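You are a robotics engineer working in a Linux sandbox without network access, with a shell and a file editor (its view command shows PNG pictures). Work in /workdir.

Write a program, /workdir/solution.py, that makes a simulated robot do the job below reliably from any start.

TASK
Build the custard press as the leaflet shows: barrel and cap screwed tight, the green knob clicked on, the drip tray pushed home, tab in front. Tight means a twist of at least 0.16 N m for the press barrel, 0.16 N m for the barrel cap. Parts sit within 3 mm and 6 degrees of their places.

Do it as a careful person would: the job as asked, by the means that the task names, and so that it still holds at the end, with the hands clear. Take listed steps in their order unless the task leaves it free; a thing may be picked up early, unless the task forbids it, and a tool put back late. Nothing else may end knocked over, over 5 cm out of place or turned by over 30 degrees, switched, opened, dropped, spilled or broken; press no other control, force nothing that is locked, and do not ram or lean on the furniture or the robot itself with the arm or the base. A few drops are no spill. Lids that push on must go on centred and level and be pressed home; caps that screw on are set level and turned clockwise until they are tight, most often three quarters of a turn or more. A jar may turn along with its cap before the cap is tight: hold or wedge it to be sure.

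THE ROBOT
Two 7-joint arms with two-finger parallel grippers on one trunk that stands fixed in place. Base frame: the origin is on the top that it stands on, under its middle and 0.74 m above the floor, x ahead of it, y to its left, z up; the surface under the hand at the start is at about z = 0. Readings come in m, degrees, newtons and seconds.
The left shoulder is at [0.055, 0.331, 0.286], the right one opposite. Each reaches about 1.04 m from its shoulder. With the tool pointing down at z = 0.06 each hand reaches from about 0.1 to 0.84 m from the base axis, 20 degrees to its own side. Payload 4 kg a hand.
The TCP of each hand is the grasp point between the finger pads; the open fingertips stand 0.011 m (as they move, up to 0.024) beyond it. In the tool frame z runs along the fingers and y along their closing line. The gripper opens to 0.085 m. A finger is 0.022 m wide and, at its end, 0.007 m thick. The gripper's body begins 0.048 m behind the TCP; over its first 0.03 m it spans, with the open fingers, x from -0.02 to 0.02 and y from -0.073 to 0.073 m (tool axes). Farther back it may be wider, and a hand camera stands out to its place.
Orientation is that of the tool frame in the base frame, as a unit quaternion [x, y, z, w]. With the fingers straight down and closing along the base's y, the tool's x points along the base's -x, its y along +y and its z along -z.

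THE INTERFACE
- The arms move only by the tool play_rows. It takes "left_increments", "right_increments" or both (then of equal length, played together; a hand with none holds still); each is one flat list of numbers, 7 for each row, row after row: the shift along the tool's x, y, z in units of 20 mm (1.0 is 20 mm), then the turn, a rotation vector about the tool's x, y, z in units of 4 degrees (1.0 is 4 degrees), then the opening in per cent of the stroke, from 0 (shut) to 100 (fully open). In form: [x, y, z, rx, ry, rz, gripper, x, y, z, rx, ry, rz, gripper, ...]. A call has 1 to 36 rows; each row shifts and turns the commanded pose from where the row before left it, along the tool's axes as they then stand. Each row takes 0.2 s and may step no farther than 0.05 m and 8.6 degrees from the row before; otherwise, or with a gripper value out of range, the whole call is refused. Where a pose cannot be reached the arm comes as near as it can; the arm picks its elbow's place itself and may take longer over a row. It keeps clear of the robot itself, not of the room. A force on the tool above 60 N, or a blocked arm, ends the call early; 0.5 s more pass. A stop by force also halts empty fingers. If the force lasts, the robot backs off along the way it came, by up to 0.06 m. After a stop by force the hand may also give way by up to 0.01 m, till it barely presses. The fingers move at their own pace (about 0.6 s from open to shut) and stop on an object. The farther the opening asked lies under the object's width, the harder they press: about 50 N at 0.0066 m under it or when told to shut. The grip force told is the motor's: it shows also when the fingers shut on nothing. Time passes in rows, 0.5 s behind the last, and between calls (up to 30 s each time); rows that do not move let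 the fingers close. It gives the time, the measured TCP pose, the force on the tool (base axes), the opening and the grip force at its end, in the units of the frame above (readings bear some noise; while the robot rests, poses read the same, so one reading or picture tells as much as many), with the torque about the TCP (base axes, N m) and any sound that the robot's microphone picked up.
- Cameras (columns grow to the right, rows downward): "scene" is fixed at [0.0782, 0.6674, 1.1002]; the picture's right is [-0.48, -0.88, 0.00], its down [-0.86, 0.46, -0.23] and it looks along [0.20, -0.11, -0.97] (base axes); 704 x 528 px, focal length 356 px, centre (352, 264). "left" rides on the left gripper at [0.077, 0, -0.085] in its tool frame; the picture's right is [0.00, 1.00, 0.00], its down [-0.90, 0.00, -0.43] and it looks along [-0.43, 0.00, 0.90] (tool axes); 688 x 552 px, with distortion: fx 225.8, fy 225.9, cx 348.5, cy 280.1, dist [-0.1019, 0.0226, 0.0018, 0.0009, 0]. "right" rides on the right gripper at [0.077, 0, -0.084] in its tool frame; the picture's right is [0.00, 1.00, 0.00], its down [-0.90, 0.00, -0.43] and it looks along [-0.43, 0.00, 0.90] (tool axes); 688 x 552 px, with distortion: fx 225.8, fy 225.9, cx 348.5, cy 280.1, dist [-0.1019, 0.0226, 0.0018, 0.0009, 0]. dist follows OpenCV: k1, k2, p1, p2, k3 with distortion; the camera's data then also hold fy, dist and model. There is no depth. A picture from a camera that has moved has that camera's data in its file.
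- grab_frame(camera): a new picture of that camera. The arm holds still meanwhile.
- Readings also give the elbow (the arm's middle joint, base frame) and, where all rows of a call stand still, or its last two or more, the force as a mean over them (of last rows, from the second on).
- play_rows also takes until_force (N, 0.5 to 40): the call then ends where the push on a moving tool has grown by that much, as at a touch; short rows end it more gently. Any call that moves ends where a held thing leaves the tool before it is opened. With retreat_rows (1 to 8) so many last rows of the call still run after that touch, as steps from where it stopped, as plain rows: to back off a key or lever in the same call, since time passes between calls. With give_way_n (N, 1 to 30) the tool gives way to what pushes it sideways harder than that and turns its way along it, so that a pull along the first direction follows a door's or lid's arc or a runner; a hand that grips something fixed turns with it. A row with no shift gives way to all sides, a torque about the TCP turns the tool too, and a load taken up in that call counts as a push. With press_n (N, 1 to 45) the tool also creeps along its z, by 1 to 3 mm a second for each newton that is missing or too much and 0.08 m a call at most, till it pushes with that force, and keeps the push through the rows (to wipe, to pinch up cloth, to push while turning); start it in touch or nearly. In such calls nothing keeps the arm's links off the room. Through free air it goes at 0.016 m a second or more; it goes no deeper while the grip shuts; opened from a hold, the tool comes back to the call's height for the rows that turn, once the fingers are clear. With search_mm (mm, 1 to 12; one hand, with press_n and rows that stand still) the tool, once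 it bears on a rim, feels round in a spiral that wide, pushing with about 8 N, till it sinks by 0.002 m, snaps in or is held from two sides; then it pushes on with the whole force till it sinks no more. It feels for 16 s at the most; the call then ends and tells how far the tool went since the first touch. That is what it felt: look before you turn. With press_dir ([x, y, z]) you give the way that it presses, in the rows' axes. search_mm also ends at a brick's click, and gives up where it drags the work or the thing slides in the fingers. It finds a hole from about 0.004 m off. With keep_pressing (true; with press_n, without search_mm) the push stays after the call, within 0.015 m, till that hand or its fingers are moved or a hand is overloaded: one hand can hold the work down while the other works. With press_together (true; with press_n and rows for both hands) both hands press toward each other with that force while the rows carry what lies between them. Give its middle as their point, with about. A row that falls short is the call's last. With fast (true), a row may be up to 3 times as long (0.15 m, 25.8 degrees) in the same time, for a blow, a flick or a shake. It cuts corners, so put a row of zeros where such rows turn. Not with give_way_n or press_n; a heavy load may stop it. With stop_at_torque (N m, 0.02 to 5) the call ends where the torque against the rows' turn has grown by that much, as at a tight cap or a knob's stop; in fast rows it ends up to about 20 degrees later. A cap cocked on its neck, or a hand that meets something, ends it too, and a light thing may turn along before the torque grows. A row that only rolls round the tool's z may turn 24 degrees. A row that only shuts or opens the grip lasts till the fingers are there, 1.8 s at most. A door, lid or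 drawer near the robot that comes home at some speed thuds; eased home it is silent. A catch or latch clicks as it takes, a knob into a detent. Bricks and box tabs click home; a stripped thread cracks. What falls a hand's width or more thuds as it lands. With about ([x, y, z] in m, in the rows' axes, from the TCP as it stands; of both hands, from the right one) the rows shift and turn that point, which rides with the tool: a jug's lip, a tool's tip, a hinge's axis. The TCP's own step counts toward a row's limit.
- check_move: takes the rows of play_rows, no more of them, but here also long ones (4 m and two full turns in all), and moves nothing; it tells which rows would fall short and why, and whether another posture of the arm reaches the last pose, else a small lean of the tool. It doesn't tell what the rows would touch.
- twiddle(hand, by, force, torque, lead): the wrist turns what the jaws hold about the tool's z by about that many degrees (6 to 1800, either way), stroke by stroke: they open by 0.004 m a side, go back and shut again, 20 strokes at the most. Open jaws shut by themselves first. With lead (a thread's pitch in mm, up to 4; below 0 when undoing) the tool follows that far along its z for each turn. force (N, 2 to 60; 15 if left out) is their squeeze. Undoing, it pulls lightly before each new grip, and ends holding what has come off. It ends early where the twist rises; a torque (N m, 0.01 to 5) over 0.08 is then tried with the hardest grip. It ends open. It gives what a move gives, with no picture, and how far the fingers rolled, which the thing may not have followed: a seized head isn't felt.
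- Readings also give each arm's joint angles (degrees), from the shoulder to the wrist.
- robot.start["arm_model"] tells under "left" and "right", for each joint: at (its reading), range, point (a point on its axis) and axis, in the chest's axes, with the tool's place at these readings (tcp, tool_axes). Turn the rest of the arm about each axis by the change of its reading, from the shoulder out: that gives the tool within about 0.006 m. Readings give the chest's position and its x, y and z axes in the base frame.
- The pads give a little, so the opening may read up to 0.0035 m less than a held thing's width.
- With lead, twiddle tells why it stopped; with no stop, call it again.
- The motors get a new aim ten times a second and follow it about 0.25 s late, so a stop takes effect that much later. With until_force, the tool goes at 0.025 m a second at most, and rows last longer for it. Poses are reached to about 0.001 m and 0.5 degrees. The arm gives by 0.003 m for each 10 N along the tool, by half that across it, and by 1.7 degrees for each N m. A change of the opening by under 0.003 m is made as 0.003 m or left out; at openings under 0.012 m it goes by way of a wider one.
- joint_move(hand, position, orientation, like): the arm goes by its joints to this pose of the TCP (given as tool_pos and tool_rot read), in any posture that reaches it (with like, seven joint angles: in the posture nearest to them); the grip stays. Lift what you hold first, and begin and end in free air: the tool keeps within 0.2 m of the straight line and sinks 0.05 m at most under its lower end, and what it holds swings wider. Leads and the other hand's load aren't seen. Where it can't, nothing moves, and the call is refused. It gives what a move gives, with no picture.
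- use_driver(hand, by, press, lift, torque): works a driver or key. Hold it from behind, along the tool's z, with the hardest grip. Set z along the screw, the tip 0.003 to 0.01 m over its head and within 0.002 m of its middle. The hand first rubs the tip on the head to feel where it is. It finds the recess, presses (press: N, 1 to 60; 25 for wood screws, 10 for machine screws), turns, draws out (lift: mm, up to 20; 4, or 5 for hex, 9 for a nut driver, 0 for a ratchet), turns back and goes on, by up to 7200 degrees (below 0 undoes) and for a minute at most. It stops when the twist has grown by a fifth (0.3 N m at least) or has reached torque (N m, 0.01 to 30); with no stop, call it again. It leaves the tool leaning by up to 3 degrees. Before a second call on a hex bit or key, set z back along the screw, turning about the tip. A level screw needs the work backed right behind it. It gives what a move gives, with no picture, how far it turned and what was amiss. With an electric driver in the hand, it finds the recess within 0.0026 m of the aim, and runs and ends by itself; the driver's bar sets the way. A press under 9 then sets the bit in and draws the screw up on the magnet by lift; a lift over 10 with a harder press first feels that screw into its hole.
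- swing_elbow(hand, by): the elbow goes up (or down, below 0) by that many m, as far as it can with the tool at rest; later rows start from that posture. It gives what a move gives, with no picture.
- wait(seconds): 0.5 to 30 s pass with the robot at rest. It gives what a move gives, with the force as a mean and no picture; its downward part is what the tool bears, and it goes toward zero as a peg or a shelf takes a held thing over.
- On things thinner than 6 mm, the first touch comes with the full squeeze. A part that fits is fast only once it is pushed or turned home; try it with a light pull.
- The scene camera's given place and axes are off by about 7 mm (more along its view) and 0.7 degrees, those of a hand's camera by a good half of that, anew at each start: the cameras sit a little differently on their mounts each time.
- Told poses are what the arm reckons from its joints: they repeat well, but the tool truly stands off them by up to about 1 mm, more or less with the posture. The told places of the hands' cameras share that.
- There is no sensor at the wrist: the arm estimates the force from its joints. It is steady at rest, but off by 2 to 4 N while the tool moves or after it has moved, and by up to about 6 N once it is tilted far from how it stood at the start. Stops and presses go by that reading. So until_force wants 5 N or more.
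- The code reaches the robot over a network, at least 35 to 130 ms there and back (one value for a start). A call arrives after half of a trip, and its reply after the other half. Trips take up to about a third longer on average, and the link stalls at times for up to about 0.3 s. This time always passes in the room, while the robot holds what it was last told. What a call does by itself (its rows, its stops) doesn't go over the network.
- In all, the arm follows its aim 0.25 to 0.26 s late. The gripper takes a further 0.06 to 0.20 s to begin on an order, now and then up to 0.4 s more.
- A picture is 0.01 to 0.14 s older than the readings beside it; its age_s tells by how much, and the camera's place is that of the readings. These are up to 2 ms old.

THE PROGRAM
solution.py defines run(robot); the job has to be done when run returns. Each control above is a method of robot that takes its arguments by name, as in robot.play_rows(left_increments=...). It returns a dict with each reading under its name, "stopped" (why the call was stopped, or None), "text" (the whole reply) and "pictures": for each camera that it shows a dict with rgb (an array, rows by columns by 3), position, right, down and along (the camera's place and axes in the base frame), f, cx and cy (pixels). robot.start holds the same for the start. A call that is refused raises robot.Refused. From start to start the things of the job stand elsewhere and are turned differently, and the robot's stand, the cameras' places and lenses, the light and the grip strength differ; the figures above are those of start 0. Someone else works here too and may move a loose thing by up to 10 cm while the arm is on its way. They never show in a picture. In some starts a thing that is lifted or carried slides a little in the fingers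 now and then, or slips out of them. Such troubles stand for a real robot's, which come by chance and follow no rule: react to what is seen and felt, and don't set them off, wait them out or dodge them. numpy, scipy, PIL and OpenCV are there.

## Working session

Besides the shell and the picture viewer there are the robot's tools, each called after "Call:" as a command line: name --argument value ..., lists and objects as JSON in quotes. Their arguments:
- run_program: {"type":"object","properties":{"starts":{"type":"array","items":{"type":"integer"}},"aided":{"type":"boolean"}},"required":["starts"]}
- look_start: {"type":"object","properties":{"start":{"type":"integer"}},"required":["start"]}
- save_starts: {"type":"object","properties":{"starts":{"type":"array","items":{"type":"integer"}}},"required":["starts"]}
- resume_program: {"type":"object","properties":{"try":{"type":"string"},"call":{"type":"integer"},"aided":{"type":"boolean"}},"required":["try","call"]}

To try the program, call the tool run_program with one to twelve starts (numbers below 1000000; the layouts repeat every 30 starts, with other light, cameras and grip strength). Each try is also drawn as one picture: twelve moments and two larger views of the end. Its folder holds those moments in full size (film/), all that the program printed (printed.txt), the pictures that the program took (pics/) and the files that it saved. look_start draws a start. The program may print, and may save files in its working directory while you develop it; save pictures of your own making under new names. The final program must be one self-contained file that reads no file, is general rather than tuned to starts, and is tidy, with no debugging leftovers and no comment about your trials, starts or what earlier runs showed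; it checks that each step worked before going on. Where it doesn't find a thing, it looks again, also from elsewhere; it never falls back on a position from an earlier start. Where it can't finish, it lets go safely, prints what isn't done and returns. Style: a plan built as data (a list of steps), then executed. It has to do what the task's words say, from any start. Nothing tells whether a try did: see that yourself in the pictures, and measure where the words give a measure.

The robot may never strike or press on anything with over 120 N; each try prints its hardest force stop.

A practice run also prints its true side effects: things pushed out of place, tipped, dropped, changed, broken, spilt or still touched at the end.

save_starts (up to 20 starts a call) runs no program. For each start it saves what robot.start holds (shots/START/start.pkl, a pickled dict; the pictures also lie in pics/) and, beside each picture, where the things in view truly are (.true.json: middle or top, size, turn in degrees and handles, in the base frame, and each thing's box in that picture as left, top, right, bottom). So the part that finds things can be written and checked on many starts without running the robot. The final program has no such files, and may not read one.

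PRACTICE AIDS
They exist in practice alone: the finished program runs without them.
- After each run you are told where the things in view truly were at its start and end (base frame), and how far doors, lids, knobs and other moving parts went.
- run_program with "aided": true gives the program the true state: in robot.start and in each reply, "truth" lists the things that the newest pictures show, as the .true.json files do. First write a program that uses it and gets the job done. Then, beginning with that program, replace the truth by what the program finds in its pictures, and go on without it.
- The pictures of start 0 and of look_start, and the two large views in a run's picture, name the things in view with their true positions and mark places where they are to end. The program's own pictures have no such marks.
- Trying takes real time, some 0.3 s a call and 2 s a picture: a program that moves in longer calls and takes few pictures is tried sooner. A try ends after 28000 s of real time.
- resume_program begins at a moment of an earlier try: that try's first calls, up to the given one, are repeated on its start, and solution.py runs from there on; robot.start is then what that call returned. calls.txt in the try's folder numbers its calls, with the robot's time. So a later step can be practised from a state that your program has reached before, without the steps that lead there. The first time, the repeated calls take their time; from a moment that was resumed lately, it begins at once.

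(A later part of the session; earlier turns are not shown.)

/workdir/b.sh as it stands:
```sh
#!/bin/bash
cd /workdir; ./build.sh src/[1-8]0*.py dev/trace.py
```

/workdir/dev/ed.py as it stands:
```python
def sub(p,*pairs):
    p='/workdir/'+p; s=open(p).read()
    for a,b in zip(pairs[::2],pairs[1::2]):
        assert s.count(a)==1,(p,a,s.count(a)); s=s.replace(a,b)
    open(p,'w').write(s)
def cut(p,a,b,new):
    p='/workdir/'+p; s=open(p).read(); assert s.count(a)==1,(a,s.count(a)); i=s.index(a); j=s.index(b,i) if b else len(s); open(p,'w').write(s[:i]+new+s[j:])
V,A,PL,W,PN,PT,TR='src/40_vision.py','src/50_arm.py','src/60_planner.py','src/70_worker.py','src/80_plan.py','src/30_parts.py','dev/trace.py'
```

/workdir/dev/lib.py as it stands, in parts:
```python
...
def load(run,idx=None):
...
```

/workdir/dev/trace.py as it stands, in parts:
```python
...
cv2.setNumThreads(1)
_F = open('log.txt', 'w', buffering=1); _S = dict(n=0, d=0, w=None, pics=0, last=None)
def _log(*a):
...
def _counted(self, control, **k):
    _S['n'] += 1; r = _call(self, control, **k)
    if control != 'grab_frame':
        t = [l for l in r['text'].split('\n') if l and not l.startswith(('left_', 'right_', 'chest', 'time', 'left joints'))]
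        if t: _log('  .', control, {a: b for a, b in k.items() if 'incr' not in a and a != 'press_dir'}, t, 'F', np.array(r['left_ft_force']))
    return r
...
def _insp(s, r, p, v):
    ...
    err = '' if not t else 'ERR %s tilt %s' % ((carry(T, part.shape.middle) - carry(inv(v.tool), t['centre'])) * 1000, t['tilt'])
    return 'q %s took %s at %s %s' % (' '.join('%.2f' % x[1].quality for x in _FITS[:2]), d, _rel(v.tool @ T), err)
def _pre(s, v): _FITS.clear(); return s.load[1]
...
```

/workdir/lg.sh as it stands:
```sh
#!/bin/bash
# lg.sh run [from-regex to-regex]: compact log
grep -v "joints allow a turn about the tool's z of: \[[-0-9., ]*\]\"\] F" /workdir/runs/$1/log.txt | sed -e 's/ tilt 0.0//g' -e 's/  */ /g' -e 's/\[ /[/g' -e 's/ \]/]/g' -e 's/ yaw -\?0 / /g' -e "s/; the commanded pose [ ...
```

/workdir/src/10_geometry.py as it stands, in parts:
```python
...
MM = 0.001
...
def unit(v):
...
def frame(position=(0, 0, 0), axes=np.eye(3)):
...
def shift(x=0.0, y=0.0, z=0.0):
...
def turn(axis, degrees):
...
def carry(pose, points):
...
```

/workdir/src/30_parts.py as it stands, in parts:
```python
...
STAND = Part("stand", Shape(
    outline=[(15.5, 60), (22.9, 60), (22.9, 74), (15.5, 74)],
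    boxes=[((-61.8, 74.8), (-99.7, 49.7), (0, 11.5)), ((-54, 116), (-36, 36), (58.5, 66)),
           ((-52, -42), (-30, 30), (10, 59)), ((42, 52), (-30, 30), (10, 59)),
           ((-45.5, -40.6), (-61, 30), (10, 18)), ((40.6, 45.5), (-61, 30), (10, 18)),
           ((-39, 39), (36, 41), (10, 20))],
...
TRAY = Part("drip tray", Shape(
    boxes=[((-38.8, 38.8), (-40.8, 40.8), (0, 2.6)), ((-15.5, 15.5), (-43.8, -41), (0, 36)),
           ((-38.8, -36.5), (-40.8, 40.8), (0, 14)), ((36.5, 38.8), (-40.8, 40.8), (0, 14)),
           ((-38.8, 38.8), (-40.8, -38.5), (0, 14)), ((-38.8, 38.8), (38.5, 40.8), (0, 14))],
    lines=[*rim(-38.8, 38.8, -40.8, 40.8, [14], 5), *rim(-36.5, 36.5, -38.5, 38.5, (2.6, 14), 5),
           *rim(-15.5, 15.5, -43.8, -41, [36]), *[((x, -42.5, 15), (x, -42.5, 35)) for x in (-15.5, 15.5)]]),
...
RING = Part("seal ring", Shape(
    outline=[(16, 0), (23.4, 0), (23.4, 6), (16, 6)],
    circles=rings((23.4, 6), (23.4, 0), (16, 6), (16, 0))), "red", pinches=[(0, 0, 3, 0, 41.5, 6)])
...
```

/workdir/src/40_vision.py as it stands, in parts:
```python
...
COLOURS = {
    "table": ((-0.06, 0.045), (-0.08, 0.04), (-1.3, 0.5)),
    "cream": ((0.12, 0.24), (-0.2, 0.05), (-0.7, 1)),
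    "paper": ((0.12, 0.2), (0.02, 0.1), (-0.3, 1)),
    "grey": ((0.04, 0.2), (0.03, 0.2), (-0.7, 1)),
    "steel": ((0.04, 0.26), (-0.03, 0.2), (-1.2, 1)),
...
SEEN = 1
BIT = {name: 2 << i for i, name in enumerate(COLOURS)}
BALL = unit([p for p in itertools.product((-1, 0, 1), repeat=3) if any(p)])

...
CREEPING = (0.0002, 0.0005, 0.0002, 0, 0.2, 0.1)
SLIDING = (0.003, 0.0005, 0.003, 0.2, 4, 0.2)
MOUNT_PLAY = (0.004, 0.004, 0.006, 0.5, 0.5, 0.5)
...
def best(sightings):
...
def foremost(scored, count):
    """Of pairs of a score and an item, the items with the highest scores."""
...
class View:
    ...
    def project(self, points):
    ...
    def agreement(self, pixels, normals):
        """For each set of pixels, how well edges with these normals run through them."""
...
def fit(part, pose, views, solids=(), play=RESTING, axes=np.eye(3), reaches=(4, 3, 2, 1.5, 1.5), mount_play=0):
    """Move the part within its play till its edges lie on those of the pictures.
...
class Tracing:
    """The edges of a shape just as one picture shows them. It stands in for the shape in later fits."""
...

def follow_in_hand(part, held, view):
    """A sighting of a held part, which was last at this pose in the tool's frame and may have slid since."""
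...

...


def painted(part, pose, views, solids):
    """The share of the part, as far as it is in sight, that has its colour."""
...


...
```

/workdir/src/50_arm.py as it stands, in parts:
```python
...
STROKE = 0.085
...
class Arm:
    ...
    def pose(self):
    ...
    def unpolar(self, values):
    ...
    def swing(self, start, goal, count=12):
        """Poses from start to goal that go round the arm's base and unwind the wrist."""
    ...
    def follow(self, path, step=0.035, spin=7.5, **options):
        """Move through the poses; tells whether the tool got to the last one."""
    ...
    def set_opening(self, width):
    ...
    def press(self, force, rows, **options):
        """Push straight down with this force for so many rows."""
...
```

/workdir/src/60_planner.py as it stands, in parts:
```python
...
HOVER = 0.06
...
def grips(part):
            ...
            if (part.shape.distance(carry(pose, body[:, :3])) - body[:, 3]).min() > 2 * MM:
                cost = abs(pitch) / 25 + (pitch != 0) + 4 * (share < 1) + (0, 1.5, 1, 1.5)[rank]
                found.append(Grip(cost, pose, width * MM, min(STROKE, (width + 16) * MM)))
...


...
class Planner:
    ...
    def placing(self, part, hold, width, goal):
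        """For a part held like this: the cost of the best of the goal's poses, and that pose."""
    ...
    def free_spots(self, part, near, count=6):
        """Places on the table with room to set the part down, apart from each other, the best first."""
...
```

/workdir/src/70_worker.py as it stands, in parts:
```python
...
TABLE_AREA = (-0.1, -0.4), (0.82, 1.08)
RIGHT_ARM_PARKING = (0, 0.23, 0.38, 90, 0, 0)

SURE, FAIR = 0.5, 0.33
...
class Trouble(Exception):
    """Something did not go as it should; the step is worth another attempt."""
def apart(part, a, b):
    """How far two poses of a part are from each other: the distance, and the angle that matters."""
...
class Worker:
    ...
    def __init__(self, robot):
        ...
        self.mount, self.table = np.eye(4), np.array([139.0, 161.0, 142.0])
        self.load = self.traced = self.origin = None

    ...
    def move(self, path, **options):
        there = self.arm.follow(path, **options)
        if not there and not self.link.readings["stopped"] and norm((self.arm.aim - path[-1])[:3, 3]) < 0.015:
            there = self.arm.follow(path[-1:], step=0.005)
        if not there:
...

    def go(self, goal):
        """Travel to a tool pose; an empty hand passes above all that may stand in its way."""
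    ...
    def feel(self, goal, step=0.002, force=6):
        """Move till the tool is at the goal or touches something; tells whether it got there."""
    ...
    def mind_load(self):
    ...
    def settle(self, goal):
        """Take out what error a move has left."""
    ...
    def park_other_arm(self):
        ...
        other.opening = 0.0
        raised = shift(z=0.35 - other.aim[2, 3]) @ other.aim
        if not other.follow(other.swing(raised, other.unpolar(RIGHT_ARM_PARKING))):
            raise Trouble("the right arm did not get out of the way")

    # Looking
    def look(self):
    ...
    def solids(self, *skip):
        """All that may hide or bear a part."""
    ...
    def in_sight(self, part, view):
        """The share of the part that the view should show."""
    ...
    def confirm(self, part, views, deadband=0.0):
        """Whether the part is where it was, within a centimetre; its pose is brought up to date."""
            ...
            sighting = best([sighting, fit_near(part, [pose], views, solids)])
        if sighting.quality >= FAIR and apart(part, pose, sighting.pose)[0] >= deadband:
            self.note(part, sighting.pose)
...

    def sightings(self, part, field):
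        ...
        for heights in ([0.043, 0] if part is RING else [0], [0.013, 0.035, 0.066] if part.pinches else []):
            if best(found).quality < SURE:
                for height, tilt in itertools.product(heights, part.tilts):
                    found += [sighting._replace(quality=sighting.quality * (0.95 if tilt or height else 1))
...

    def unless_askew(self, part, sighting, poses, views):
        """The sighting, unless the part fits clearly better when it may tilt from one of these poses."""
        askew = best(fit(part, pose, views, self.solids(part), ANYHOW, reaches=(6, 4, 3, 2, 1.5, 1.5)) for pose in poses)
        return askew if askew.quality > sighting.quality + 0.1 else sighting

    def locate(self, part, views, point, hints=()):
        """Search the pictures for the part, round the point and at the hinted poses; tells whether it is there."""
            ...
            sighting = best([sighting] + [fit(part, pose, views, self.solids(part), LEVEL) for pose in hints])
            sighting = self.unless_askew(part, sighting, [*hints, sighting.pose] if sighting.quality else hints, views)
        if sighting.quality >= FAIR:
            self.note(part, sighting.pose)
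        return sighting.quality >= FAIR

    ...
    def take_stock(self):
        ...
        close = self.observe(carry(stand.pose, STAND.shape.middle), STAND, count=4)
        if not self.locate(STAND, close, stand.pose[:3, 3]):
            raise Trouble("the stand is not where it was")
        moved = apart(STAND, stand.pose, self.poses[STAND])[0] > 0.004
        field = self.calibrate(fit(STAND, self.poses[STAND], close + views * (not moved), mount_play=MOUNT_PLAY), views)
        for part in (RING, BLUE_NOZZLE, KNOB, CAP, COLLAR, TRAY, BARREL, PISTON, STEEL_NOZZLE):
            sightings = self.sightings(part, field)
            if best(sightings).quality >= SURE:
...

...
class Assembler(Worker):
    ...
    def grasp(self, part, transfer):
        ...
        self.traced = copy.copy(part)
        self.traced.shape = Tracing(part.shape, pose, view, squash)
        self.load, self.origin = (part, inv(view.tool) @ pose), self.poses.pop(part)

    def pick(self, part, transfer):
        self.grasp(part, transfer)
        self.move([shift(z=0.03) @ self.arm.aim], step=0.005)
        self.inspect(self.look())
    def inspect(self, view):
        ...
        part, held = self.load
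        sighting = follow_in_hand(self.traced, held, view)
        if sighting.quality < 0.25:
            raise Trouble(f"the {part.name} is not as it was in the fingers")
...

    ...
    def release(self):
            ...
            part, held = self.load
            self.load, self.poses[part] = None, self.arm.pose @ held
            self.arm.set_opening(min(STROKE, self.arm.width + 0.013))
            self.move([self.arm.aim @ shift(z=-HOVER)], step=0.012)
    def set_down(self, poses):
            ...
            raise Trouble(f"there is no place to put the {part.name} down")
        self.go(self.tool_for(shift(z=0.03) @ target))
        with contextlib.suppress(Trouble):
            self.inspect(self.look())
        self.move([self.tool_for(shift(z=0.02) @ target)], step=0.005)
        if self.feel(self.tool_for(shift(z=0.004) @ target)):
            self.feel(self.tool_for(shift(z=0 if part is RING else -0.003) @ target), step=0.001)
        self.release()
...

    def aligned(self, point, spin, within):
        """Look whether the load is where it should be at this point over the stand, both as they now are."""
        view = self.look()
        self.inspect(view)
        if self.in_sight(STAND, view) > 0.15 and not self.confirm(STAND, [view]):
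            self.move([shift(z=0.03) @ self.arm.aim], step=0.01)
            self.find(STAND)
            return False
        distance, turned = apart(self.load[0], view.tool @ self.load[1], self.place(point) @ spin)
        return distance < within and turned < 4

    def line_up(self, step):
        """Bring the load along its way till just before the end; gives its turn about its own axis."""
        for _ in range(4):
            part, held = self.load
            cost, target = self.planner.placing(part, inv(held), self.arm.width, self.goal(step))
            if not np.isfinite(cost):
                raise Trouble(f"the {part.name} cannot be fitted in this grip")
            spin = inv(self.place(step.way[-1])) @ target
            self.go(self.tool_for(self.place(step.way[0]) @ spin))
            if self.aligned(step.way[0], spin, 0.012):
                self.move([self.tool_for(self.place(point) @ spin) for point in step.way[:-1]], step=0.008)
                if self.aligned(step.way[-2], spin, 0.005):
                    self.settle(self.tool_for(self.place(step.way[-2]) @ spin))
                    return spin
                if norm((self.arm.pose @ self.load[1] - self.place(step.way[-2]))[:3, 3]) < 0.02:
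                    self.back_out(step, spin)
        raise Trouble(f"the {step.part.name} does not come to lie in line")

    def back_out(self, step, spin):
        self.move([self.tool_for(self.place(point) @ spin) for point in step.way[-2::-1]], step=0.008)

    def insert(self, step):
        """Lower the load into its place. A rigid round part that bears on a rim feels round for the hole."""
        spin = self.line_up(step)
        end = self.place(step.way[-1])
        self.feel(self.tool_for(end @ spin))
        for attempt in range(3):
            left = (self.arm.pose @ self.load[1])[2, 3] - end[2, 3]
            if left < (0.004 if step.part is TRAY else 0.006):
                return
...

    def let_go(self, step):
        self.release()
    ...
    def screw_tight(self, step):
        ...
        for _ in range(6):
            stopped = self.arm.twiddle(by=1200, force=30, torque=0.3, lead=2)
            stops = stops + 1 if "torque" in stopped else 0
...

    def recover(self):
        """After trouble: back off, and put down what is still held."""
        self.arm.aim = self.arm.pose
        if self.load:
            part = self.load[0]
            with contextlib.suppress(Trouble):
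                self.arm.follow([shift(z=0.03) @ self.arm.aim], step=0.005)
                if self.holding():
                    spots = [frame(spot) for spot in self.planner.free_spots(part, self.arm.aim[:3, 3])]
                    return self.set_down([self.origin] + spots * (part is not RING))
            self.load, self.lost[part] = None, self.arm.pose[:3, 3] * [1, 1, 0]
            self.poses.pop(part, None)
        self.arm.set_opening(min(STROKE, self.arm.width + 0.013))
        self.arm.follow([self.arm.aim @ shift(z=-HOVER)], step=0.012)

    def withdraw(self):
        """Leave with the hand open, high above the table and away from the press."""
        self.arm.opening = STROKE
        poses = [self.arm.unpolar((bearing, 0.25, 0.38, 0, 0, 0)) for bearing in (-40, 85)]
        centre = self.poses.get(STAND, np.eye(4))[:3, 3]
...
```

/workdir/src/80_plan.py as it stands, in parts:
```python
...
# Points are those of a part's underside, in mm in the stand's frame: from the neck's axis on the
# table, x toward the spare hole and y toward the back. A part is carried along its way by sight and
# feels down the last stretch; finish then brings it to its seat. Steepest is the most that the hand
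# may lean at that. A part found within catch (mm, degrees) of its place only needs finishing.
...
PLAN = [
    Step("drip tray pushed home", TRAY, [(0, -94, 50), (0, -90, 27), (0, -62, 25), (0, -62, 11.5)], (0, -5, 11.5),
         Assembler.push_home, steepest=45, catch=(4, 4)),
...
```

```bash
cd /workdir && python - <<'E'
exec(open('dev/ed.py').read())
# vision
sub(V,'''BIT = {name: 2 << i for i, name in enumerate(COLOURS)}
''','''BIT = {"any": SEEN, **{name: 2 << i for i, name in enumerate(COLOURS)}}
''')
cut(V,'def follow_in_hand(','def painted(','''def follow_in_hand(part, holds, view, solids):
    """A sighting of a held part that has had these poses in the tool's frame and may have slid since."""
    def sight(start, play, reaches):
        return fit(part, view.tool @ start, [view], solids, play, view.tool[:3, :3], reaches)

    stayed = best(sight(held, CREEPING, (2.5, 1.5, 1.5)) for held in holds)
    if stayed.quality > 0.7:
        return stayed
    points, tangents = (carry(holds[-1], part.shape.points + k * part.shape.tangents)[::2] for k in (0, 0.1 * MM))
    shifts = MM * np.array([(x, 0, z) for x in np.arange(-14, 14.1, 0.7) for z in np.arange(-6, 18, 0.7)])
    starts = []
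    for pitch in np.arange(-30, 31, 2.0):
        swivel = shift(z=0.012) @ turn(Y, pitch) @ shift(z=-0.012)
        here, ahead = (view.project(carry(view.tool @ swivel, p)) for p in (points, tangents))
        pixels = view.project(carry(view.tool, carry(swivel, points) + shifts[:, None]))
        scores = view.agreement(pixels, unit(ahead - here)[:, ::-1] * [1, -1])
        starts.append((scores.max(), frame(shifts[scores.argmax()]) @ swivel @ holds[-1]))
    slid = best(sight(start, SLIDING, (3, 2, 1.5, 1.5)) for start in foremost(starts, 4))
    return slid if 1 - slid.quality < 0.65 * (1 - stayed.quality) else stayed


''')
sub(PL,'(0, 1.5, 1, 1.5)[rank]','(0, 1.5, 3.5, 1.5)[rank]')
# worker
sub(W,'RIGHT_ARM_PARKING = (0, 0.23, 0.38, 90, 0, 0)','RIGHT_ARM_PARKING = [(bearing, 0.19, 0.36, 90, 0, 0) for bearing in (50, 150)]',
'self.load = self.traced = self.origin = None','self.load = self.traced = self.first_held = self.origin = None\n        self.trail = []',
'[:3, 3]) < 0.015:\n            there','[:3, 3]) < 0.03:\n            there',
'''        raised = shift(z=0.35 - other.aim[2, 3]) @ other.aim
        if not other.follow(other.swing(raised, other.unpolar(RIGHT_ARM_PARKING))):
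            raise Trouble("the right arm did not get out of the way")
''','''        for values in RIGHT_ARM_PARKING:
            raised = shift(z=0.36 - other.aim[2, 3]) @ other.aim
            if not other.follow(other.swing(raised, other.unpolar(values))):
                raise Trouble("the right arm did not get out of the way")
''',
'''        if sighting.quality >= FAIR and apart(part''','''        if sighting.quality < SURE and part is STAND:
            deadband = 0.004
        if sighting.quality >= FAIR and apart(part''',
'''            if best(found).quality < SURE:
                for height''','''            if best(found).quality < FAIR + 0.05:
                for height''',
'''        return askew if askew.quality > sighting.quality + 0.1 else sighting
''','''        if askew.quality <= sighting.quality + 0.1:
            return sighting
        if sighting.quality < FAIR:
            return askew
        distance, turned = apart(part, sighting.pose, askew.pose)
        return askew if distance > 3 * MM or turned > 4 else sighting
''',
'''            sighting = self.unless_askew(part, sighting, [*hints, sighting.pose] if sighting.quality else hints, views)
''','''            sighting = self.unless_askew(part, sighting, [*hints, sighting.pose] if sighting.quality else hints, views)
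        elif part in self.poses:
            sighting = best([sighting, fit(part, self.poses[part], views, self.solids(part))])
''',
'''        if not self.locate(STAND, close, stand.pose[:3, 3]):
            raise Trouble("the stand is not where it was")
        moved = apart(STAND, stand.pose, self.poses[STAND])[0] > 0.004
        field = self.calibrate(fit(STAND, self.poses[STAND], close + views * (not moved), mount_play=MOUNT_PLAY), views)
''','''        self.locate(STAND, close, stand.pose[:3, 3])
        if fit(STAND, self.poses[STAND], close, mount_play=MOUNT_PLAY).quality < SURE:
            raise Trouble("the stand is not where it was")
        moved = apart(STAND, stand.pose, self.poses[STAND])[0] > 0.004
        field = self.calibrate(fit(STAND, self.poses[STAND], close + views * (not moved), mount_play=MOUNT_PLAY), views)
''',
'''        self.traced.shape = Tracing(part.shape, pose, view, squash)
        self.load, self.origin = (part, inv(view.tool) @ pose), self.poses.pop(part)
''','''        self.traced.shape = Tracing(part.shape, pose, view, squash)
        if part.colour in ("grey", "steel", "black"):
            self.traced.colour = "any"
        self.first_held = inv(view.tool) @ pose
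        self.load, self.origin = (part, self.first_held), self.poses.pop(part)
''',
'''        sighting = follow_in_hand(self.traced, held, view)
''','''        sighting = follow_in_hand(self.traced, [self.first_held, held], view, self.planner.solids())
''',
'''            self.load, self.poses[part] = None, self.arm.pose @ held
''','''            self.load, self.trail, self.poses[part] = None, [], self.arm.pose @ held
''',
'''        self.go(self.tool_for(shift(z=0.03) @ target))
        with contextlib.suppress(Trouble):
            self.inspect(self.look())
        self.move([self.tool_for(shift(z=0.02) @ target)], step=0.005)
        if self.feel(self.tool_for(shift(z=0.004) @ target)):
''','''        self.go(self.tool_for(shift(z=HOVER) @ target))
        with contextlib.suppress(Trouble):
            self.inspect(self.look())
        self.move([self.tool_for(shift(z=HOVER) @ target)], step=0.005)
        if self.feel(self.tool_for(shift(z=0.004) @ target), step=0.003):
''','by=1200, force=30, torque=0.3','by=1200, force=30, torque=0.25')
cut(W,'    def aligned(','    def let_go(','''    def aligned(self, point, spin, within):
        """Look whether the load is where it should be at this point over the stand, both as they now are."""
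        view = self.look()
        self.inspect(view)
        if self.in_sight(STAND, view) > 0.15 and not self.confirm(STAND, [view]):
            self.back_out()
            self.find(STAND)
            return False
        distance, turned = apart(self.load[0], view.tool @ self.load[1], self.place(point) @ spin)
        return distance < within and turned < 4

    def advance(self, points, spin):
        """Carry the load through these points over the stand, and remember the way back."""
        path = [self.tool_for(self.place(point) @ spin) for point in points]
        self.trail += path[:1]
        self.move(path, step=0.008)
        self.trail += path[1:]

    def back_out(self):
        """Go straight up to the last point that the load has passed, and back along its way."""
        trail, self.trail = self.trail, []
        if trail:
            self.move([shift(z=max(0, trail[-1][2, 3] - self.arm.aim[2, 3])) @ self.arm.aim], step=0.005)
            self.move(trail[::-1], step=0.008)

    def line_up(self, step):
        """Bring the load along its way till just before the end; gives its turn about its own axis."""
        for _ in range(4):
            part, held = self.load
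            cost, target = self.planner.placing(part, inv(held), self.arm.width, self.goal(step))
            if not np.isfinite(cost):
                raise Trouble(f"the {part.name} cannot be fitted in this grip")
            spin = inv(self.place(step.way[-1])) @ target
            self.go(self.tool_for(self.place(step.way[0]) @ spin))
            if self.aligned(step.way[0], spin, 0.012):
                self.advance(step.way[:2], spin)
                if self.aligned(step.way[1], spin, 0.005):
                    self.advance(step.way[1:-1], spin)
                    self.settle(self.trail[-1])
                    return spin
                self.back_out()
        raise Trouble(f"the {step.part.name} does not come to lie in line")

    def insert(self, step):
        """Lower the load into its place. If it bears on a rim, feel round for the way in."""
        spin = self.line_up(step)
        end = self.place(step.way[-1])
        self.feel(self.tool_for(end @ spin))
        for side in (1, -1, 0):
            left = (self.arm.pose @ self.load[1])[2, 3] - end[2, 3]
            if left < (0.004 if step.part is TRAY else 0.006):
                return
            if not side or step.part is RING:
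                raise Trouble(f"the {step.part.name} does not go in")
            if step.part is TRAY:
                beside = self.tool_for(end @ shift(x=side * 2.2 * MM))
                self.move([shift(z=0.004) @ self.arm.aim, shift(z=left + 0.004) @ beside], step=0.003)
                self.feel(beside)
            else:
                self.arm.press(8, 5, search_mm=4)
                self.mind_load()
                left = (self.arm.pose @ self.load[1])[2, 3] - end[2, 3]
                if left > 0.006:
                    self.feel(shift(z=-left) @ self.arm.aim)

''')
cut(W,'    def recover(','    def withdraw(','''    def recover(self):
        """After trouble: back off, and put down what is still held."""
        self.arm.aim = self.arm.pose
        if self.load:
            part = self.load[0]
            with contextlib.suppress(Trouble):
                if not self.trail and self.arm.aim[2, 3] < 0.1:
                    self.trail = [shift(z=0.03) @ self.arm.aim]
                self.back_out()
                if self.holding():
                    spots = [frame(spot) for spot in self.planner.free_spots(part, self.arm.aim[:3, 3])]
                    return self.set_down([self.origin] + spots * (part is not RING))
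            self.load, self.lost[part] = None, self.arm.pose[:3, 3] * [1, 1, 0]
            self.poses.pop(part, None)
        self.arm.set_opening(min(STROKE, self.arm.width + 0.013))
        if self.arm.aim[2, 3] < 0.27:
            self.arm.follow([self.arm.aim @ shift(z=-HOVER)], step=0.012)

''')
sub(PN,'[(0, -94, 50), (0, -90, 27), (0, -62, 25), (0, -62, 11.5)]','[(0, -110, 50), (0, -102, 27), (0, -62, 25), (0, -62, 11.5)]')
sub(PN,'''# table, x toward the spare hole and y toward the back. A part is carried along its way by sight and
# feels down the last stretch; finish then brings it to its seat.''','''# table, x toward the spare hole and y toward the back. A part is lined up by sight at the first two
# points of its way and feels down the last stretch; finish then brings it to its seat.''')
sub(TR,'''    if control != 'grab_frame':
''','''    if control != 'grab_frame':
        print(_S['n'], control, np.round(r['left_joint angles']).astype(int), np.array(r['left_tool_pos']) * 1000, 'w %.1f' % (r['left_gripper_width'] * 1000), 'F', np.array(r['left_ft_force']), np.round(r['right_joint angles']).astype(int) if _S['n'] < 4 else '', file=_J)
''',"_F = open('log.txt'","_J = open('joints.txt', 'w', buffering=1); _F = open('log.txt'",
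"_FITS[:2])","_FITS[1:3])")
E
./b.sh
```

```text
(no output)
```

Call:
run_program --starts '[14,7,18,21,27,16]' --aided true

```text
start 14: the program ran to its end; ended at 414 s after 131 calls; force stops 0; side effects: none; picture: runs/023_start14/film.png
truly, at the start (base frame, m): press stand middle [0.235, 0.463, 0.037], turned 175.0 degrees; steel nozzle middle [0.119, 0.789, 0.016], turned -79.0 degrees; blue nozzle middle [0.358, 0.633, 0.018], turned 94.0 degrees; seal ring middle [0.171, 0.667, 0.046], turned 101.0 degrees; press piston middle [0.162, 0.316, 0.062], turned 84.0 degrees; portion collar middle [0.356, 0.348, 0.01], turned -84.0 degrees; drip tray middle [0.257, 0.314, 0.018], turned -111.0 degrees; press barrel middle [0.103, 0.209, 0.028], turned 95.0 degrees; barrel cap middle [0.271, 0.632, 0.009], turned 89.0 degrees; palm knob middle [0.325, 0.743, 0.016], turned 86.0 degrees; nozzle holder middle [0.171, 0.667, 0.023], turned -78.0 degrees; small cracker sandwich middle [0.21, 0.94, 0.011], turned -85.0 degrees; lifting knob middle [0.27, -0.07, 0.018], turned 90.0 degrees; custard pot middle [0.305, 0.94, 0.015], turned -90.0 degrees; fried spring roll middle [0.095, 0.94, 0.012], turned -6.0 degrees; short sleeve middle [0.205, -0.027, 0.015], turned 90.0 degrees
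truly, at the end (base frame, m): press stand middle [0.237, 0.461, 0.037], turned 173.0 degrees; blue nozzle middle [0.358, 0.633, 0.018], turned 94.0 degrees; press piston middle [0.162, 0.316, 0.062], turned 84.0 degrees; portion collar middle [0.356, 0.348, 0.01], turned -84.0 degrees; drip tray middle [0.272, 0.498, 0.033], turned -176.0 degrees; press barrel middle [0.103, 0.209, 0.028], turned 95.0 degrees; barrel cap middle [0.271, 0.632, 0.009], turned 89.0 degrees; palm knob middle [0.325, 0.743, 0.016], turned 86.0 degrees; short sleeve middle [0.205, -0.027, 0.015], turned 90.0 degrees; lifting knob middle [0.27, -0.07, 0.018], turned 90.0 degrees; long sleeve middle [0.205, -0.09, 0.03], turned 90.0 degrees; brown egg middle [0.196, -0.234, 0.036], turned 90.0 degrees; brown egg middle [0.196, -0.166, 0.036], turned 90.0 degrees
truly, parts that move: pink snack box right inner wall turns from 90 (shut) to 0 (open) degrees: 0 at the start, 0 to 0 on the way, 0 at the end; pink snack box right wall top turns from 90 (shut) to 0 (open) degrees: 0 at the start, 0 to 0 on the way, 0 at the end; pink snack box right outer wall turns from 90 (shut) to 0 (open) degrees: -0 at the start, -0 to -0 on the way, -0 at the end
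Trouble: the drip tray is not in its place.
Trouble: there is no way to take the drip tray.
Trouble: there is no way to take the drip tray.
Trouble: there is no way to take the drip tray.
Trouble: there is no way to take the drip tray.
Trouble: there is no way to take the drip tray.
Not done: drip tray pushed home; steel nozzle in the neck; blue nozzle in the spare hole; seal ring on the nozzle; barrel screwed tight; piston in the barrel; cap screwed tight; collar on the rod; knob clicked on.

start 7: the program ran to its end; ended at 439 s after 231 calls; force stops 0; side effects: none; picture: runs/023_start7/film.png
truly, at the start (base frame, m): press stand middle [0.343, 0.32, 0.037], turned -90.0 degrees; steel nozzle middle [0.027, 0.437, 0.018], turned 131.0 degrees; blue nozzle middle [0.342, 0.551, 0.018], turned -103.0 degrees; seal ring middle [0.169, 0.495, 0.046], turned 89.0 degrees; press piston middle [0.242, 0.043, 0.062], turned -93.0 degrees; portion collar middle [0.159, 0.334, 0.01], turned -126.0 degrees; drip tray middle [0.185, 0.24, 0.018], turned -91.0 degrees; press barrel middle [0.297, 0.17, 0.048], turned 122.0 degrees; barrel cap middle [0.259, 0.483, 0.009], turned 103.0 degrees; palm knob middle [0.258, 0.642, 0.016], turned -26.0 degrees; custard press leaflet middle [0.559, 0.351, 0.133], turned -88.0 degrees; custard pot middle [0.305, 0.84, 0.015], turned -90.0 degrees; nozzle holder middle [0.169, 0.495, 0.023], turned -91.0 degrees; lifting knob middle [0.27, -0.17, 0.018], turned 90.0 degrees; short sleeve middle [0.205, -0.127, 0.015], turned 90.0 degrees; small cracker sandwich middle [0.21, 0.84, 0.011], turned -85.0 degrees
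truly, at the end (base frame, m): press stand middle [0.354, 0.32, 0.037], turned -90.0 degrees; steel nozzle middle [0.027, 0.437, 0.018], turned 131.0 degrees; blue nozzle middle [0.342, 0.551, 0.018], turned -103.0 degrees; seal ring middle [0.169, 0.495, 0.046], turned 89.0 degrees; press piston middle [0.242, 0.043, 0.062], turned -93.0 degrees; portion collar middle [0.159, 0.334, 0.01], turned -126.0 degrees; drip tray middle [0.314, 0.346, 0.03], turned -90.0 degrees; press barrel middle [0.297, 0.17, 0.048], turned 122.0 degrees; barrel cap middle [0.259, 0.483, 0.009], turned 103.0 degrees; palm knob middle [0.258, 0.642, 0.016], turned -26.0 degrees; nozzle holder middle [0.169, 0.495, 0.023], turned -91.0 degrees; brown egg middle [0.196, -0.266, 0.036], turned 90.0 degrees
Trouble: the drip tray does not go in.
Trouble: there is no room to push the tray.
Trouble: the drip tray is not as it was in the fingers.
Trouble: the drip tray cannot be fitted in this grip.
Trouble: stopped in row 7 (left hand): the held thing left the tool; the commanded pose is now the measured one.
Trouble: there is no room to push the tray.
Not done: drip tray pushed home; steel nozzle in the neck; blue nozzle in the spare hole; seal ring on the nozzle; barrel screwed tight; piston in the barrel; cap screwed tight; collar on the rod; knob clicked on.

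start 18: the program ran to its end; ended at 909 s after 405 calls; force stops 0; side effects: none; picture: runs/023_start18/film.png
truly, at the start (base frame, m): press stand middle [0.365, 0.191, 0.037], turned -149.0 degrees; steel nozzle middle [0.429, 0.542, 0.016], turned -56.0 degrees; blue nozzle middle [0.628, 0.297, 0.018], turned 172.0 degrees; seal ring middle [0.365, 0.471, 0.046], turned 13.0 degrees; press piston middle [0.099, -0.033, 0.062], turned -29.0 degrees; portion collar middle [0.137, 0.168, 0.01], turned 47.0 degrees; drip tray middle [0.221, 0.29, 0.018], turned -152.0 degrees; press barrel middle [0.088, 0.073, 0.048], turned 76.0 degrees; barrel cap middle [0.498, 0.31, 0.009], turned 59.0 degrees; palm knob middle [0.563, 0.256, 0.016], turned 115.0 degrees; nozzle holder middle [0.365, 0.471, 0.023], turned -167.0 degrees; fried spring roll middle [0.591, 0.668, 0.012], turned -51.0 degrees; small cracker sandwich middle [0.672, 0.587, 0.011], turned -130.0 degrees; custard pot middle [0.739, 0.52, 0.015], turned -135.0 degrees; custard press leaflet middle [0.665, 0.079, 0.133], turned -137.0 degrees; pink snack box right inner wall middle [0.709, 0.705, 0.001], turned to 0.0 degrees (shut 90.0, open 0.0)
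truly, at the end (base frame, m): press stand middle [0.365, 0.191, 0.037], turned -149.0 degrees; blue nozzle middle [0.327, 0.14, 0.059], turned 54.0 degrees; press piston middle [0.401, 0.183, 0.15], turned -135.0 degrees; portion collar middle [0.401, 0.183, 0.18], turned -24.0 degrees; drip tray middle [0.397, 0.189, 0.03], turned -149.0 degrees; press barrel middle [0.401, 0.183, 0.114], turned -71.0 degrees; barrel cap middle [0.401, 0.183, 0.161], turned -49.0 degrees; palm knob middle [0.401, 0.183, 0.214], turned 6.0 degrees; brown egg middle [-0.072, -0.233, 0.036], turned 45.0 degrees; brown egg middle [-0.12, -0.281, 0.036], turned 45.0 degrees; brown egg middle [-0.12, -0.185, 0.036], turned 45.0 degrees; brown egg middle [-0.168, -0.233, 0.036], turned 45.0 degrees; egg holder middle [-0.12, -0.233, 0.011], turned -135.0 degrees; long sleeve middle [-0.06, -0.138, 0.03], turned 45.0 degrees; lifting knob middle [0.0, -0.17, 0.018], turned 45.0 degrees; short sleeve middle [-0.016, -0.093, 0.015], turned 45.0 degrees
truly, parts that move: pink snack box right inner wall turns from 90 (shut) to 0 (open) degrees: 0 at the start, 0 to 0 on the way, 0 at the end; pink snack box right wall top turns from 90 (shut) to 0 (open) degrees: 0 at the start, 0 to 0 on the way, 0 at the end
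Trouble: stopped in row 6 (left hand): the held thing left the tool; the commanded pose is now the measured one.
Trouble: the piston is not as it was in the fingers.
The custard press is built.

start 21: the program ran to its end; ended at 299 s after 143 calls; force stops 0; side effects: none; picture: runs/023_start21/film.png
truly, at the start (base frame, m): press stand middle [0.407, 0.208, 0.037], turned 8.0 degrees; blue nozzle middle [0.154, 0.309, 0.018], turned -45.0 degrees; seal ring middle [0.242, 0.507, 0.046], turned 88.0 degrees; press piston middle [0.15, 0.14, 0.062], turned -177.0 degrees; portion collar middle [0.159, 0.238, 0.01], turned -164.0 degrees; drip tray middle [0.247, 0.144, 0.018], turned -89.0 degrees; press barrel middle [0.257, 0.029, 0.048], turned 99.0 degrees; barrel cap middle [0.327, 0.411, 0.009], turned -82.0 degrees; palm knob middle [0.435, 0.419, 0.016], turned 102.0 degrees; nozzle holder middle [0.242, 0.507, 0.023], turned -92.0 degrees; short sleeve middle [0.255, -0.177, 0.015], turned 90.0 degrees; lifting knob middle [0.32, -0.22, 0.018], turned 90.0 degrees; custard press leaflet middle [0.625, 0.289, 0.133], turned -89.0 degrees; long sleeve middle [0.255, -0.24, 0.03], turned 90.0 degrees; custard pot middle [0.355, 0.79, 0.015], turned -90.0 degrees; brown egg middle [0.314, -0.316, 0.036], turned 90.0 degrees
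truly, at the end (base frame, m): press stand middle [0.407, 0.208, 0.037], turned 8.0 degrees; blue nozzle middle [0.154, 0.309, 0.018], turned -45.0 degrees; seal ring middle [0.242, 0.507, 0.046], turned 88.0 degrees; press piston middle [0.15, 0.14, 0.062], turned -177.0 degrees; portion collar middle [0.159, 0.238, 0.01], turned -164.0 degrees; drip tray middle [0.37, 0.123, 0.03], turned 4.0 degrees; press barrel middle [0.257, 0.029, 0.048], turned 99.0 degrees; barrel cap middle [0.327, 0.411, 0.009], turned -82.0 degrees; palm knob middle [0.435, 0.419, 0.016], turned 102.0 degrees; nozzle holder middle [0.242, 0.507, 0.023], turned -92.0 degrees; fried spring roll middle [0.145, 0.79, 0.012], turned -6.0 degrees
truly, parts that move: pink snack box right inner wall turns from 90 (shut) to 0 (open) degrees: 0 at the start, 0 to 0 on the way, 0 at the end; pink snack box right wall top turns from 90 (shut) to 0 (open) degrees: 0 at the start, 0 to 0 on the way, 0 at the end
Trouble: stopped in row 16 (left hand): the held thing left the tool; the commanded pose is now the measured one.
Trouble: the drip tray is not as it was in the fingers.
Trouble: the drip tray is not as it was in the fingers.
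Trouble: the drip tray is not between the fingers.
Trouble: the drip tray is not between the fingers.
Trouble: the arm fell short.
Not done: drip tray pushed home; steel nozzle in the neck; blue nozzle in the spare hole; seal ring on the nozzle; barrel screwed tight; piston in the barrel; cap screwed tight; collar on the rod; knob clicked on.

start 27: the program ran to its end; ended at 1175 s after 563 calls; force stops 0; side effects: none; picture: runs/023_start27/film.png
truly, at the start (base frame, m): press stand middle [0.336, 0.217, 0.037], turned -134.0 degrees; steel nozzle middle [0.399, 0.54, 0.016], turned 9.0 degrees; blue nozzle middle [0.458, 0.147, 0.018], turned -132.0 degrees; seal ring middle [0.317, 0.457, 0.046], turned 14.0 degrees; press piston middle [0.415, 0.063, 0.062], turned -13.0 degrees; portion collar middle [0.155, 0.043, 0.01], turned -98.0 degrees; drip tray middle [0.196, 0.3, 0.018], turned -160.0 degrees; press barrel middle [0.078, 0.078, 0.048], turned 56.0 degrees; barrel cap middle [0.525, 0.263, 0.009], turned 55.0 degrees; palm knob middle [0.482, 0.426, 0.016], turned 54.0 degrees; custard press leaflet middle [0.541, -0.053, 0.133], turned -135.0 degrees; nozzle holder middle [0.316, 0.457, 0.023], turned -166.0 degrees; fried spring roll middle [0.591, 0.668, 0.012], turned -51.0 degrees; small cracker sandwich middle [0.672, 0.587, 0.011], turned -130.0 degrees; custard pot middle [0.739, 0.52, 0.015], turned -135.0 degrees
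truly, at the end (base frame, m): press stand middle [0.346, 0.213, 0.037], turned -142.0 degrees; blue nozzle middle [0.315, 0.157, 0.059], turned -94.0 degrees; press piston middle [0.383, 0.209, 0.15], turned -115.0 degrees; portion collar middle [0.383, 0.209, 0.18], turned -99.0 degrees; drip tray middle [0.379, 0.215, 0.03], turned -142.0 degrees; press barrel middle [0.383, 0.21, 0.114], turned 54.0 degrees; barrel cap middle [0.383, 0.21, 0.161], turned -47.0 degrees; palm knob middle [0.383, 0.209, 0.214], turned -47.0 degrees; brown egg middle [-0.072, -0.233, 0.036], turned 45.0 degrees; brown egg middle [-0.12, -0.281, 0.036], turned 45.0 degrees; brown egg middle [-0.12, -0.185, 0.036], turned 45.0 degrees; brown egg middle [-0.168, -0.233, 0.036], turned 45.0 degrees; egg holder middle [-0.12, -0.233, 0.011], turned -135.0 degrees; long sleeve middle [-0.06, -0.138, 0.03], turned 45.0 degrees; lifting knob middle [0.0, -0.17, 0.018], turned 45.0 degrees; short sleeve middle [-0.016, -0.093, 0.015], turned 45.0 degrees
truly, parts that move: pink snack box right inner wall turns from 90 (shut) to 0 (open) degrees: 0 at the start, 0 to 0 on the way, 0 at the end; pink snack box right wall top turns from 90 (shut) to 0 (open) degrees: 0 at the start, 0 to 0 on the way, 0 at the end
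Trouble: the drip tray does not go in.
Trouble: the drip tray does not go in.
Trouble: the drip tray is not in its place.
Trouble: the drip tray is not in its place.
Trouble: the seal ring is not as it was in the fingers.
Trouble: the seal ring is not as it was in the fingers.
Trouble: the arm fell short.
The custard press is built.

start 16: the program ran to its end; ended at 208 s after 90 calls; force stops 0; side effects: none; picture: runs/023_start16/film.png
truly, at the start (base frame, m): press stand middle [0.326, 0.209, 0.037], turned -136.0 degrees; steel nozzle middle [0.21, 0.318, 0.018], turned 105.0 degrees; blue nozzle middle [0.586, 0.435, 0.018], turned 102.0 degrees; seal ring middle [0.418, 0.432, 0.046], turned 66.0 degrees; press piston middle [0.185, -0.018, 0.062], turned -170.0 degrees; portion collar middle [0.381, 0.111, 0.01], turned 30.0 degrees; drip tray middle [0.275, 0.028, 0.018], turned -126.0 degrees; press barrel middle [0.099, 0.08, 0.028], turned -4.0 degrees; barrel cap middle [0.551, 0.276, 0.009], turned 39.0 degrees; palm knob middle [0.523, 0.383, 0.016], turned -21.0 degrees; nozzle holder middle [0.418, 0.432, 0.023], turned -114.0 degrees; custard press leaflet middle [0.581, 0.018, 0.133], turned -129.0 degrees; fried spring roll middle [0.591, 0.668, 0.012], turned -51.0 degrees; small cracker sandwich middle [0.672, 0.587, 0.011], turned -130.0 degrees
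truly, at the end (base frame, m): press stand middle [0.326, 0.209, 0.037], turned -136.0 degrees; steel nozzle middle [0.21, 0.318, 0.018], turned 105.0 degrees; blue nozzle middle [0.586, 0.435, 0.018], turned 102.0 degrees; seal ring middle [0.418, 0.432, 0.046], turned 66.0 degrees; press piston middle [0.185, -0.018, 0.062], turned -170.0 degrees; portion collar middle [0.381, 0.111, 0.01], turned 30.0 degrees; drip tray middle [0.319, 0.255, 0.03], turned -136.0 degrees; press barrel middle [0.099, 0.08, 0.028], turned -4.0 degrees; barrel cap middle [0.551, 0.276, 0.009], turned 39.0 degrees; palm knob middle [0.523, 0.383, 0.016], turned -21.0 degrees; brown egg middle [-0.072, -0.233, 0.036], turned 45.0 degrees; brown egg middle [-0.12, -0.281, 0.036], turned 45.0 degrees; brown egg middle [-0.12, -0.185, 0.036], turned 45.0 degrees; brown egg middle [-0.168, -0.233, 0.036], turned 45.0 degrees; egg holder middle [-0.12, -0.233, 0.011], turned -135.0 degrees; long sleeve middle [-0.06, -0.138, 0.03], turned 45.0 degrees
Trouble: there is no room to push the tray.
Trouble: there is no room to push the tray.
Trouble: there is no room to push the tray.
Trouble: there is no room to push the tray.
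Trouble: there is no room to push the tray.
Trouble: there is no room to push the tray.
Not done: drip tray pushed home; steel nozzle in the neck; blue nozzle in the spare hole; seal ring on the nozzle; barrel screwed tight; piston in the barrel; cap screwed tight; collar on the rod; knob clicked on.
```

```bash
cd /workdir && for s in 14 7; do echo "== $s"; ./lg.sh 023_start$s | sed -n '/assemble drip/,$p' | grep -v "sightings\|!! assemble\|!! pick\|!! insert\|\] find \|\] assemble\|\] recover" | cut -c1-170 | head -48; done
```

```text
== 14
[38 p18 116s] locate drip tray -> True [259.3 313.5 0.] yaw -111
[38 p18 116s] pick drip tray
[40 p19 126s] confirm barrel -> True q 0.34 moved [0. 0.]
[43 p20 131s] confirm drip tray -> True q 0.39 moved [0.2 -0.2]
[48 p21 135s] grasp drip tray -> cost 3.8 lean 25/25 w 31.9 held [51.2 -0.1 23.9]
[50 p22 137s] inspect -> q 0.84 took [0. 0.5 0.3] p0.0 at [-9.4 121.9 30.] ERR [1.7 -0.3 -0.8] tilt 0
[50 p22 137s] set_down 
[52 p23 141s] inspect -> q 0.23 0.61 took [-0.3 -0.7 -0.4] p-0.0 at [-110.7 338.8 62.3] tilt 0.1 ERR [1.7 -1.3 -0.] tilt 0
[61 p25 159s] locate drip tray -> True [345.1 91.9 0.] yaw 149
[61 p25 159s] pick drip tray
[63 p26 166s] confirm drip tray -> True q 0.57 moved [-1. 0.3]
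[71 p28 174s] grasp drip tray -> cost 1.6 lean 0/0 w 31.9 held [42.3 0.4 44.9]
[73 p29 176s] inspect -> q 0.87 took [-0.1 -0. 0.2] p0.0 at [-111.1 336.3 29.9] tilt 0.1 ERR [0.5 -0.3 0.1] tilt 0
[73 p29 176s] insert drip tray
[75 p30 181s] inspect -> q 0.75 took [0.2 0. -0.3] p-0.0 at [-1.1 -110. 50.8] tilt 0.2 ERR [-0.5 -1.1 0.2] tilt 0
[77 p31 183s] inspect -> q 0.75 took [-0.2 -0.2 0.1] p-0.0 at [-1.8 -103.4 27.6] tilt 0.2 ERR [-0.7 -0.6 -0.6] tilt 0
[83 p31 191s] . play_rows {'until_force': 6} ["stopped in row 3: FORCE's line, as far along as the tool got"] F [-0.4 1.7 -1.2]
[85 p31 194s] . play_rows {'until_force': 6} ["stopped in row 6: FORCE's line, as far along as the tool got"] F [-1. 0.9 0.2]
[87 p31 197s] insert drip tray -> [-2.7 -62.9 13.3] tilt 0.4
[93 p32 211s] . play_rows {'until_force': 6} ["stopped in row 6: FORCE's line, as far along as the tool got"] F [-0.1 0. -0.3]
[98 p34 221s] confirm stand -> True q 0.71 moved [0.7 -3.9]
[98 p34 221s] check drip tray q 0.03 [-0. -3.3 11.1] q 0.04 [-0. -1.2 11.] tilt 0.2 MB 220
[104 p36 229s] locate drip tray -> True [275. 494.8 14.4] tilt 4.2 yaw 4
[110 p38 266s] locate drip tray -> True [276.2 495. 13.] yaw 4
[116 p40 303s] locate drip tray -> True [276.1 495.5 13.] yaw 5
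[122 p42 340s] locate drip tray -> True [276.3 495. 13.] yaw 4
[128 p44 377s] locate drip tray -> True [274.8 495.3 14.4] tilt 4.0 yaw 4
== 7
[38 p18 113s] confirm barrel -> True q 0.38 moved [0. 0.]
[38 p18 113s] locate drip tray -> True [186.2 241.2 0.] yaw -91
[38 p18 113s] pick drip tray
[40 p19 122s] confirm drip tray -> True q 0.41 moved [-0.2 -0.6]
[43 p20 126s] confirm drip tray -> True q 0.40 moved [-0.1 -0.]
[48 p21 130s] grasp drip tray -> cost 5.0 lean 35/35 w 32.0 held [52. -0.8 15.2]
[50 p22 132s] inspect -> q 0.78 took [0. 0.1 0.4] p0.1 at [106.6 -182.6 29.] tilt 0.4 ERR [0.4 -0.4 1.] tilt 0
[50 p22 132s] set_down 
[52 p23 138s] inspect -> q 0.28 0.35 took [-0. 0.1 -0.1] p-0.1 at [295.2 22.1 62.1] tilt 0.2 ERR [-1.2 -0.6 -0.5] tilt 3
[61 p25 156s] confirm barrel -> True q 0.35 moved [0. 0.]
[61 p25 156s] locate drip tray -> True [389.7 52.1 0.] yaw 150
[61 p25 156s] pick drip tray
[63 p26 162s] confirm barrel -> True q 0.37 moved [0. 0.]
[66 p27 166s] confirm drip tray -> True q 0.46 moved [0.3 0.2]
[69 p28 169s] grasp drip tray -> cost 2.2 lean 25/25 w 32.0 held [51.2 -0. 23.8]
[71 p29 171s] inspect -> q 0.74 took [0.2 -0.3 0.2] p-0.0 at [295.8 20.7 30.] tilt 0.1 ERR [-1.6 0.4 0.7] tilt 0
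[71 p29 171s] insert drip tray
[73 p30 176s] inspect -> q 0.43 0.58 took [0.1 -0.6 0.] p0.0 at [0.2 -108.1 51.8] tilt 0.2 ERR [-0.8 -0.9 0.7] tilt 0
[75 p31 179s] inspect -> q 0.58 0.58 took [0.1 -0.3 -0.2] p0.0 at [0.9 -100.1 29.] tilt 0.1 ERR [-1. -1.2 0.4] tilt 0
[82 p31 189s] . play_rows {'until_force': 6} ["stopped in row 7: FORCE's line, as far along as the tool got"] F [-1.7 -0.8 -0.2]
[84 p31 191s] . play_rows {'until_force': 6} ["stopped in row 4: FORCE's line, as far along as the tool got"] F [-1.3 -2.9 0.8]
[86 p31 194s] . play_rows {'until_force': 6} ["stopped in row 4: FORCE's line, as far along as the tool got"] F [-1.1 -0.4 1.2]
[88 p31 197s] set_down 
[90 p32 202s] !! inspect the drip tray is not as it was in the fingers
[93 p32 211s] . play_rows {'until_force': 6} ["stopped in row 7: FORCE's line, as far along as the tool got"] F [-1.6 0.6 3.1]
[99 p34 220s] confirm barrel -> True q 0.32 moved [0. 0.]
[99 p34 220s] locate drip tray -> True [387.2 56.3 0.] yaw 146
[99 p34 220s] pick drip tray
[101 p35 226s] confirm drip tray -> True q 0.49 moved [0.2 0.]
[101 p35 226s] confirm barrel -> True q 0.35 moved [0. 0.]
[104 p36 230s] confirm drip tray -> True q 0.44 moved [-0.4 -0.6]
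[109 p37 235s] grasp drip tray -> cost 2.2 lean 25/25 w 32.0 held [51.3 0.2 23.3]
[111 p38 237s] inspect -> q 0.75 took [-0. 0.1 -0.1] p-0.0 at [292.7 17.5 30.1] tilt 0.1 ERR [-0.3 0.9 0.1] tilt 0
[111 p38 237s] insert drip tray
[113 p39 242s] inspect -> q 0.25 0.43 took [0.1 0.1 0.2] p0.1 at [0. -111.4 49.8] tilt 0.1 ERR [-1. -0. -3.7] tilt 5
[115 p40 245s] inspect -> q 0.26 0.44 took [0. -0.1 -0.] p0.0 at [-0.9 -102.2 27.1] tilt 0.4 ERR [-1.9 0.2 -3.6] tilt 5
[122 p40 255s] . play_rows {'until_force': 6} ["stopped in row 6: FORCE's line, as far along as the tool got"] F [-0.3 0.1 0.1]
[124 p40 258s] insert drip tray -> [2.2 -62.6 13.6] tilt 0.7
[132 p42 269s] confirm stand -> True q 0.61 moved [10.9 -0.4]
[132 p42 269s] confirm barrel -> True q 0.35 moved [0. 0.]
[132 p42 269s] locate drip tray -> True [305.8 348.8 12.7] yaw -87
[132 p42 269s] pick drip tray
[134 p43 279s] confirm drip tray -> True q 0.57 moved [-0.8 1.3]
[134 p43 279s] confirm barrel -> False q 0.33 moved [0. 0.]
[134 p43 279s] locate barrel -> False 
[137 p44 285s] confirm drip tray -> True q 0.35 moved [-1.4 0.5]
[142 p45 290s] grasp drip tray -> cost 2.1 lean 15/15 w 32.0 held [48.6 0.6 31.9]
[144 p46 292s] inspect -> q 0.50 0.53 took [-0.1 0.4 -0.] p-0.1 at [-2.3 -76.6 42.5] tilt 0.6 ERR [-2.9 -1. 2.4] tilt 1
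```

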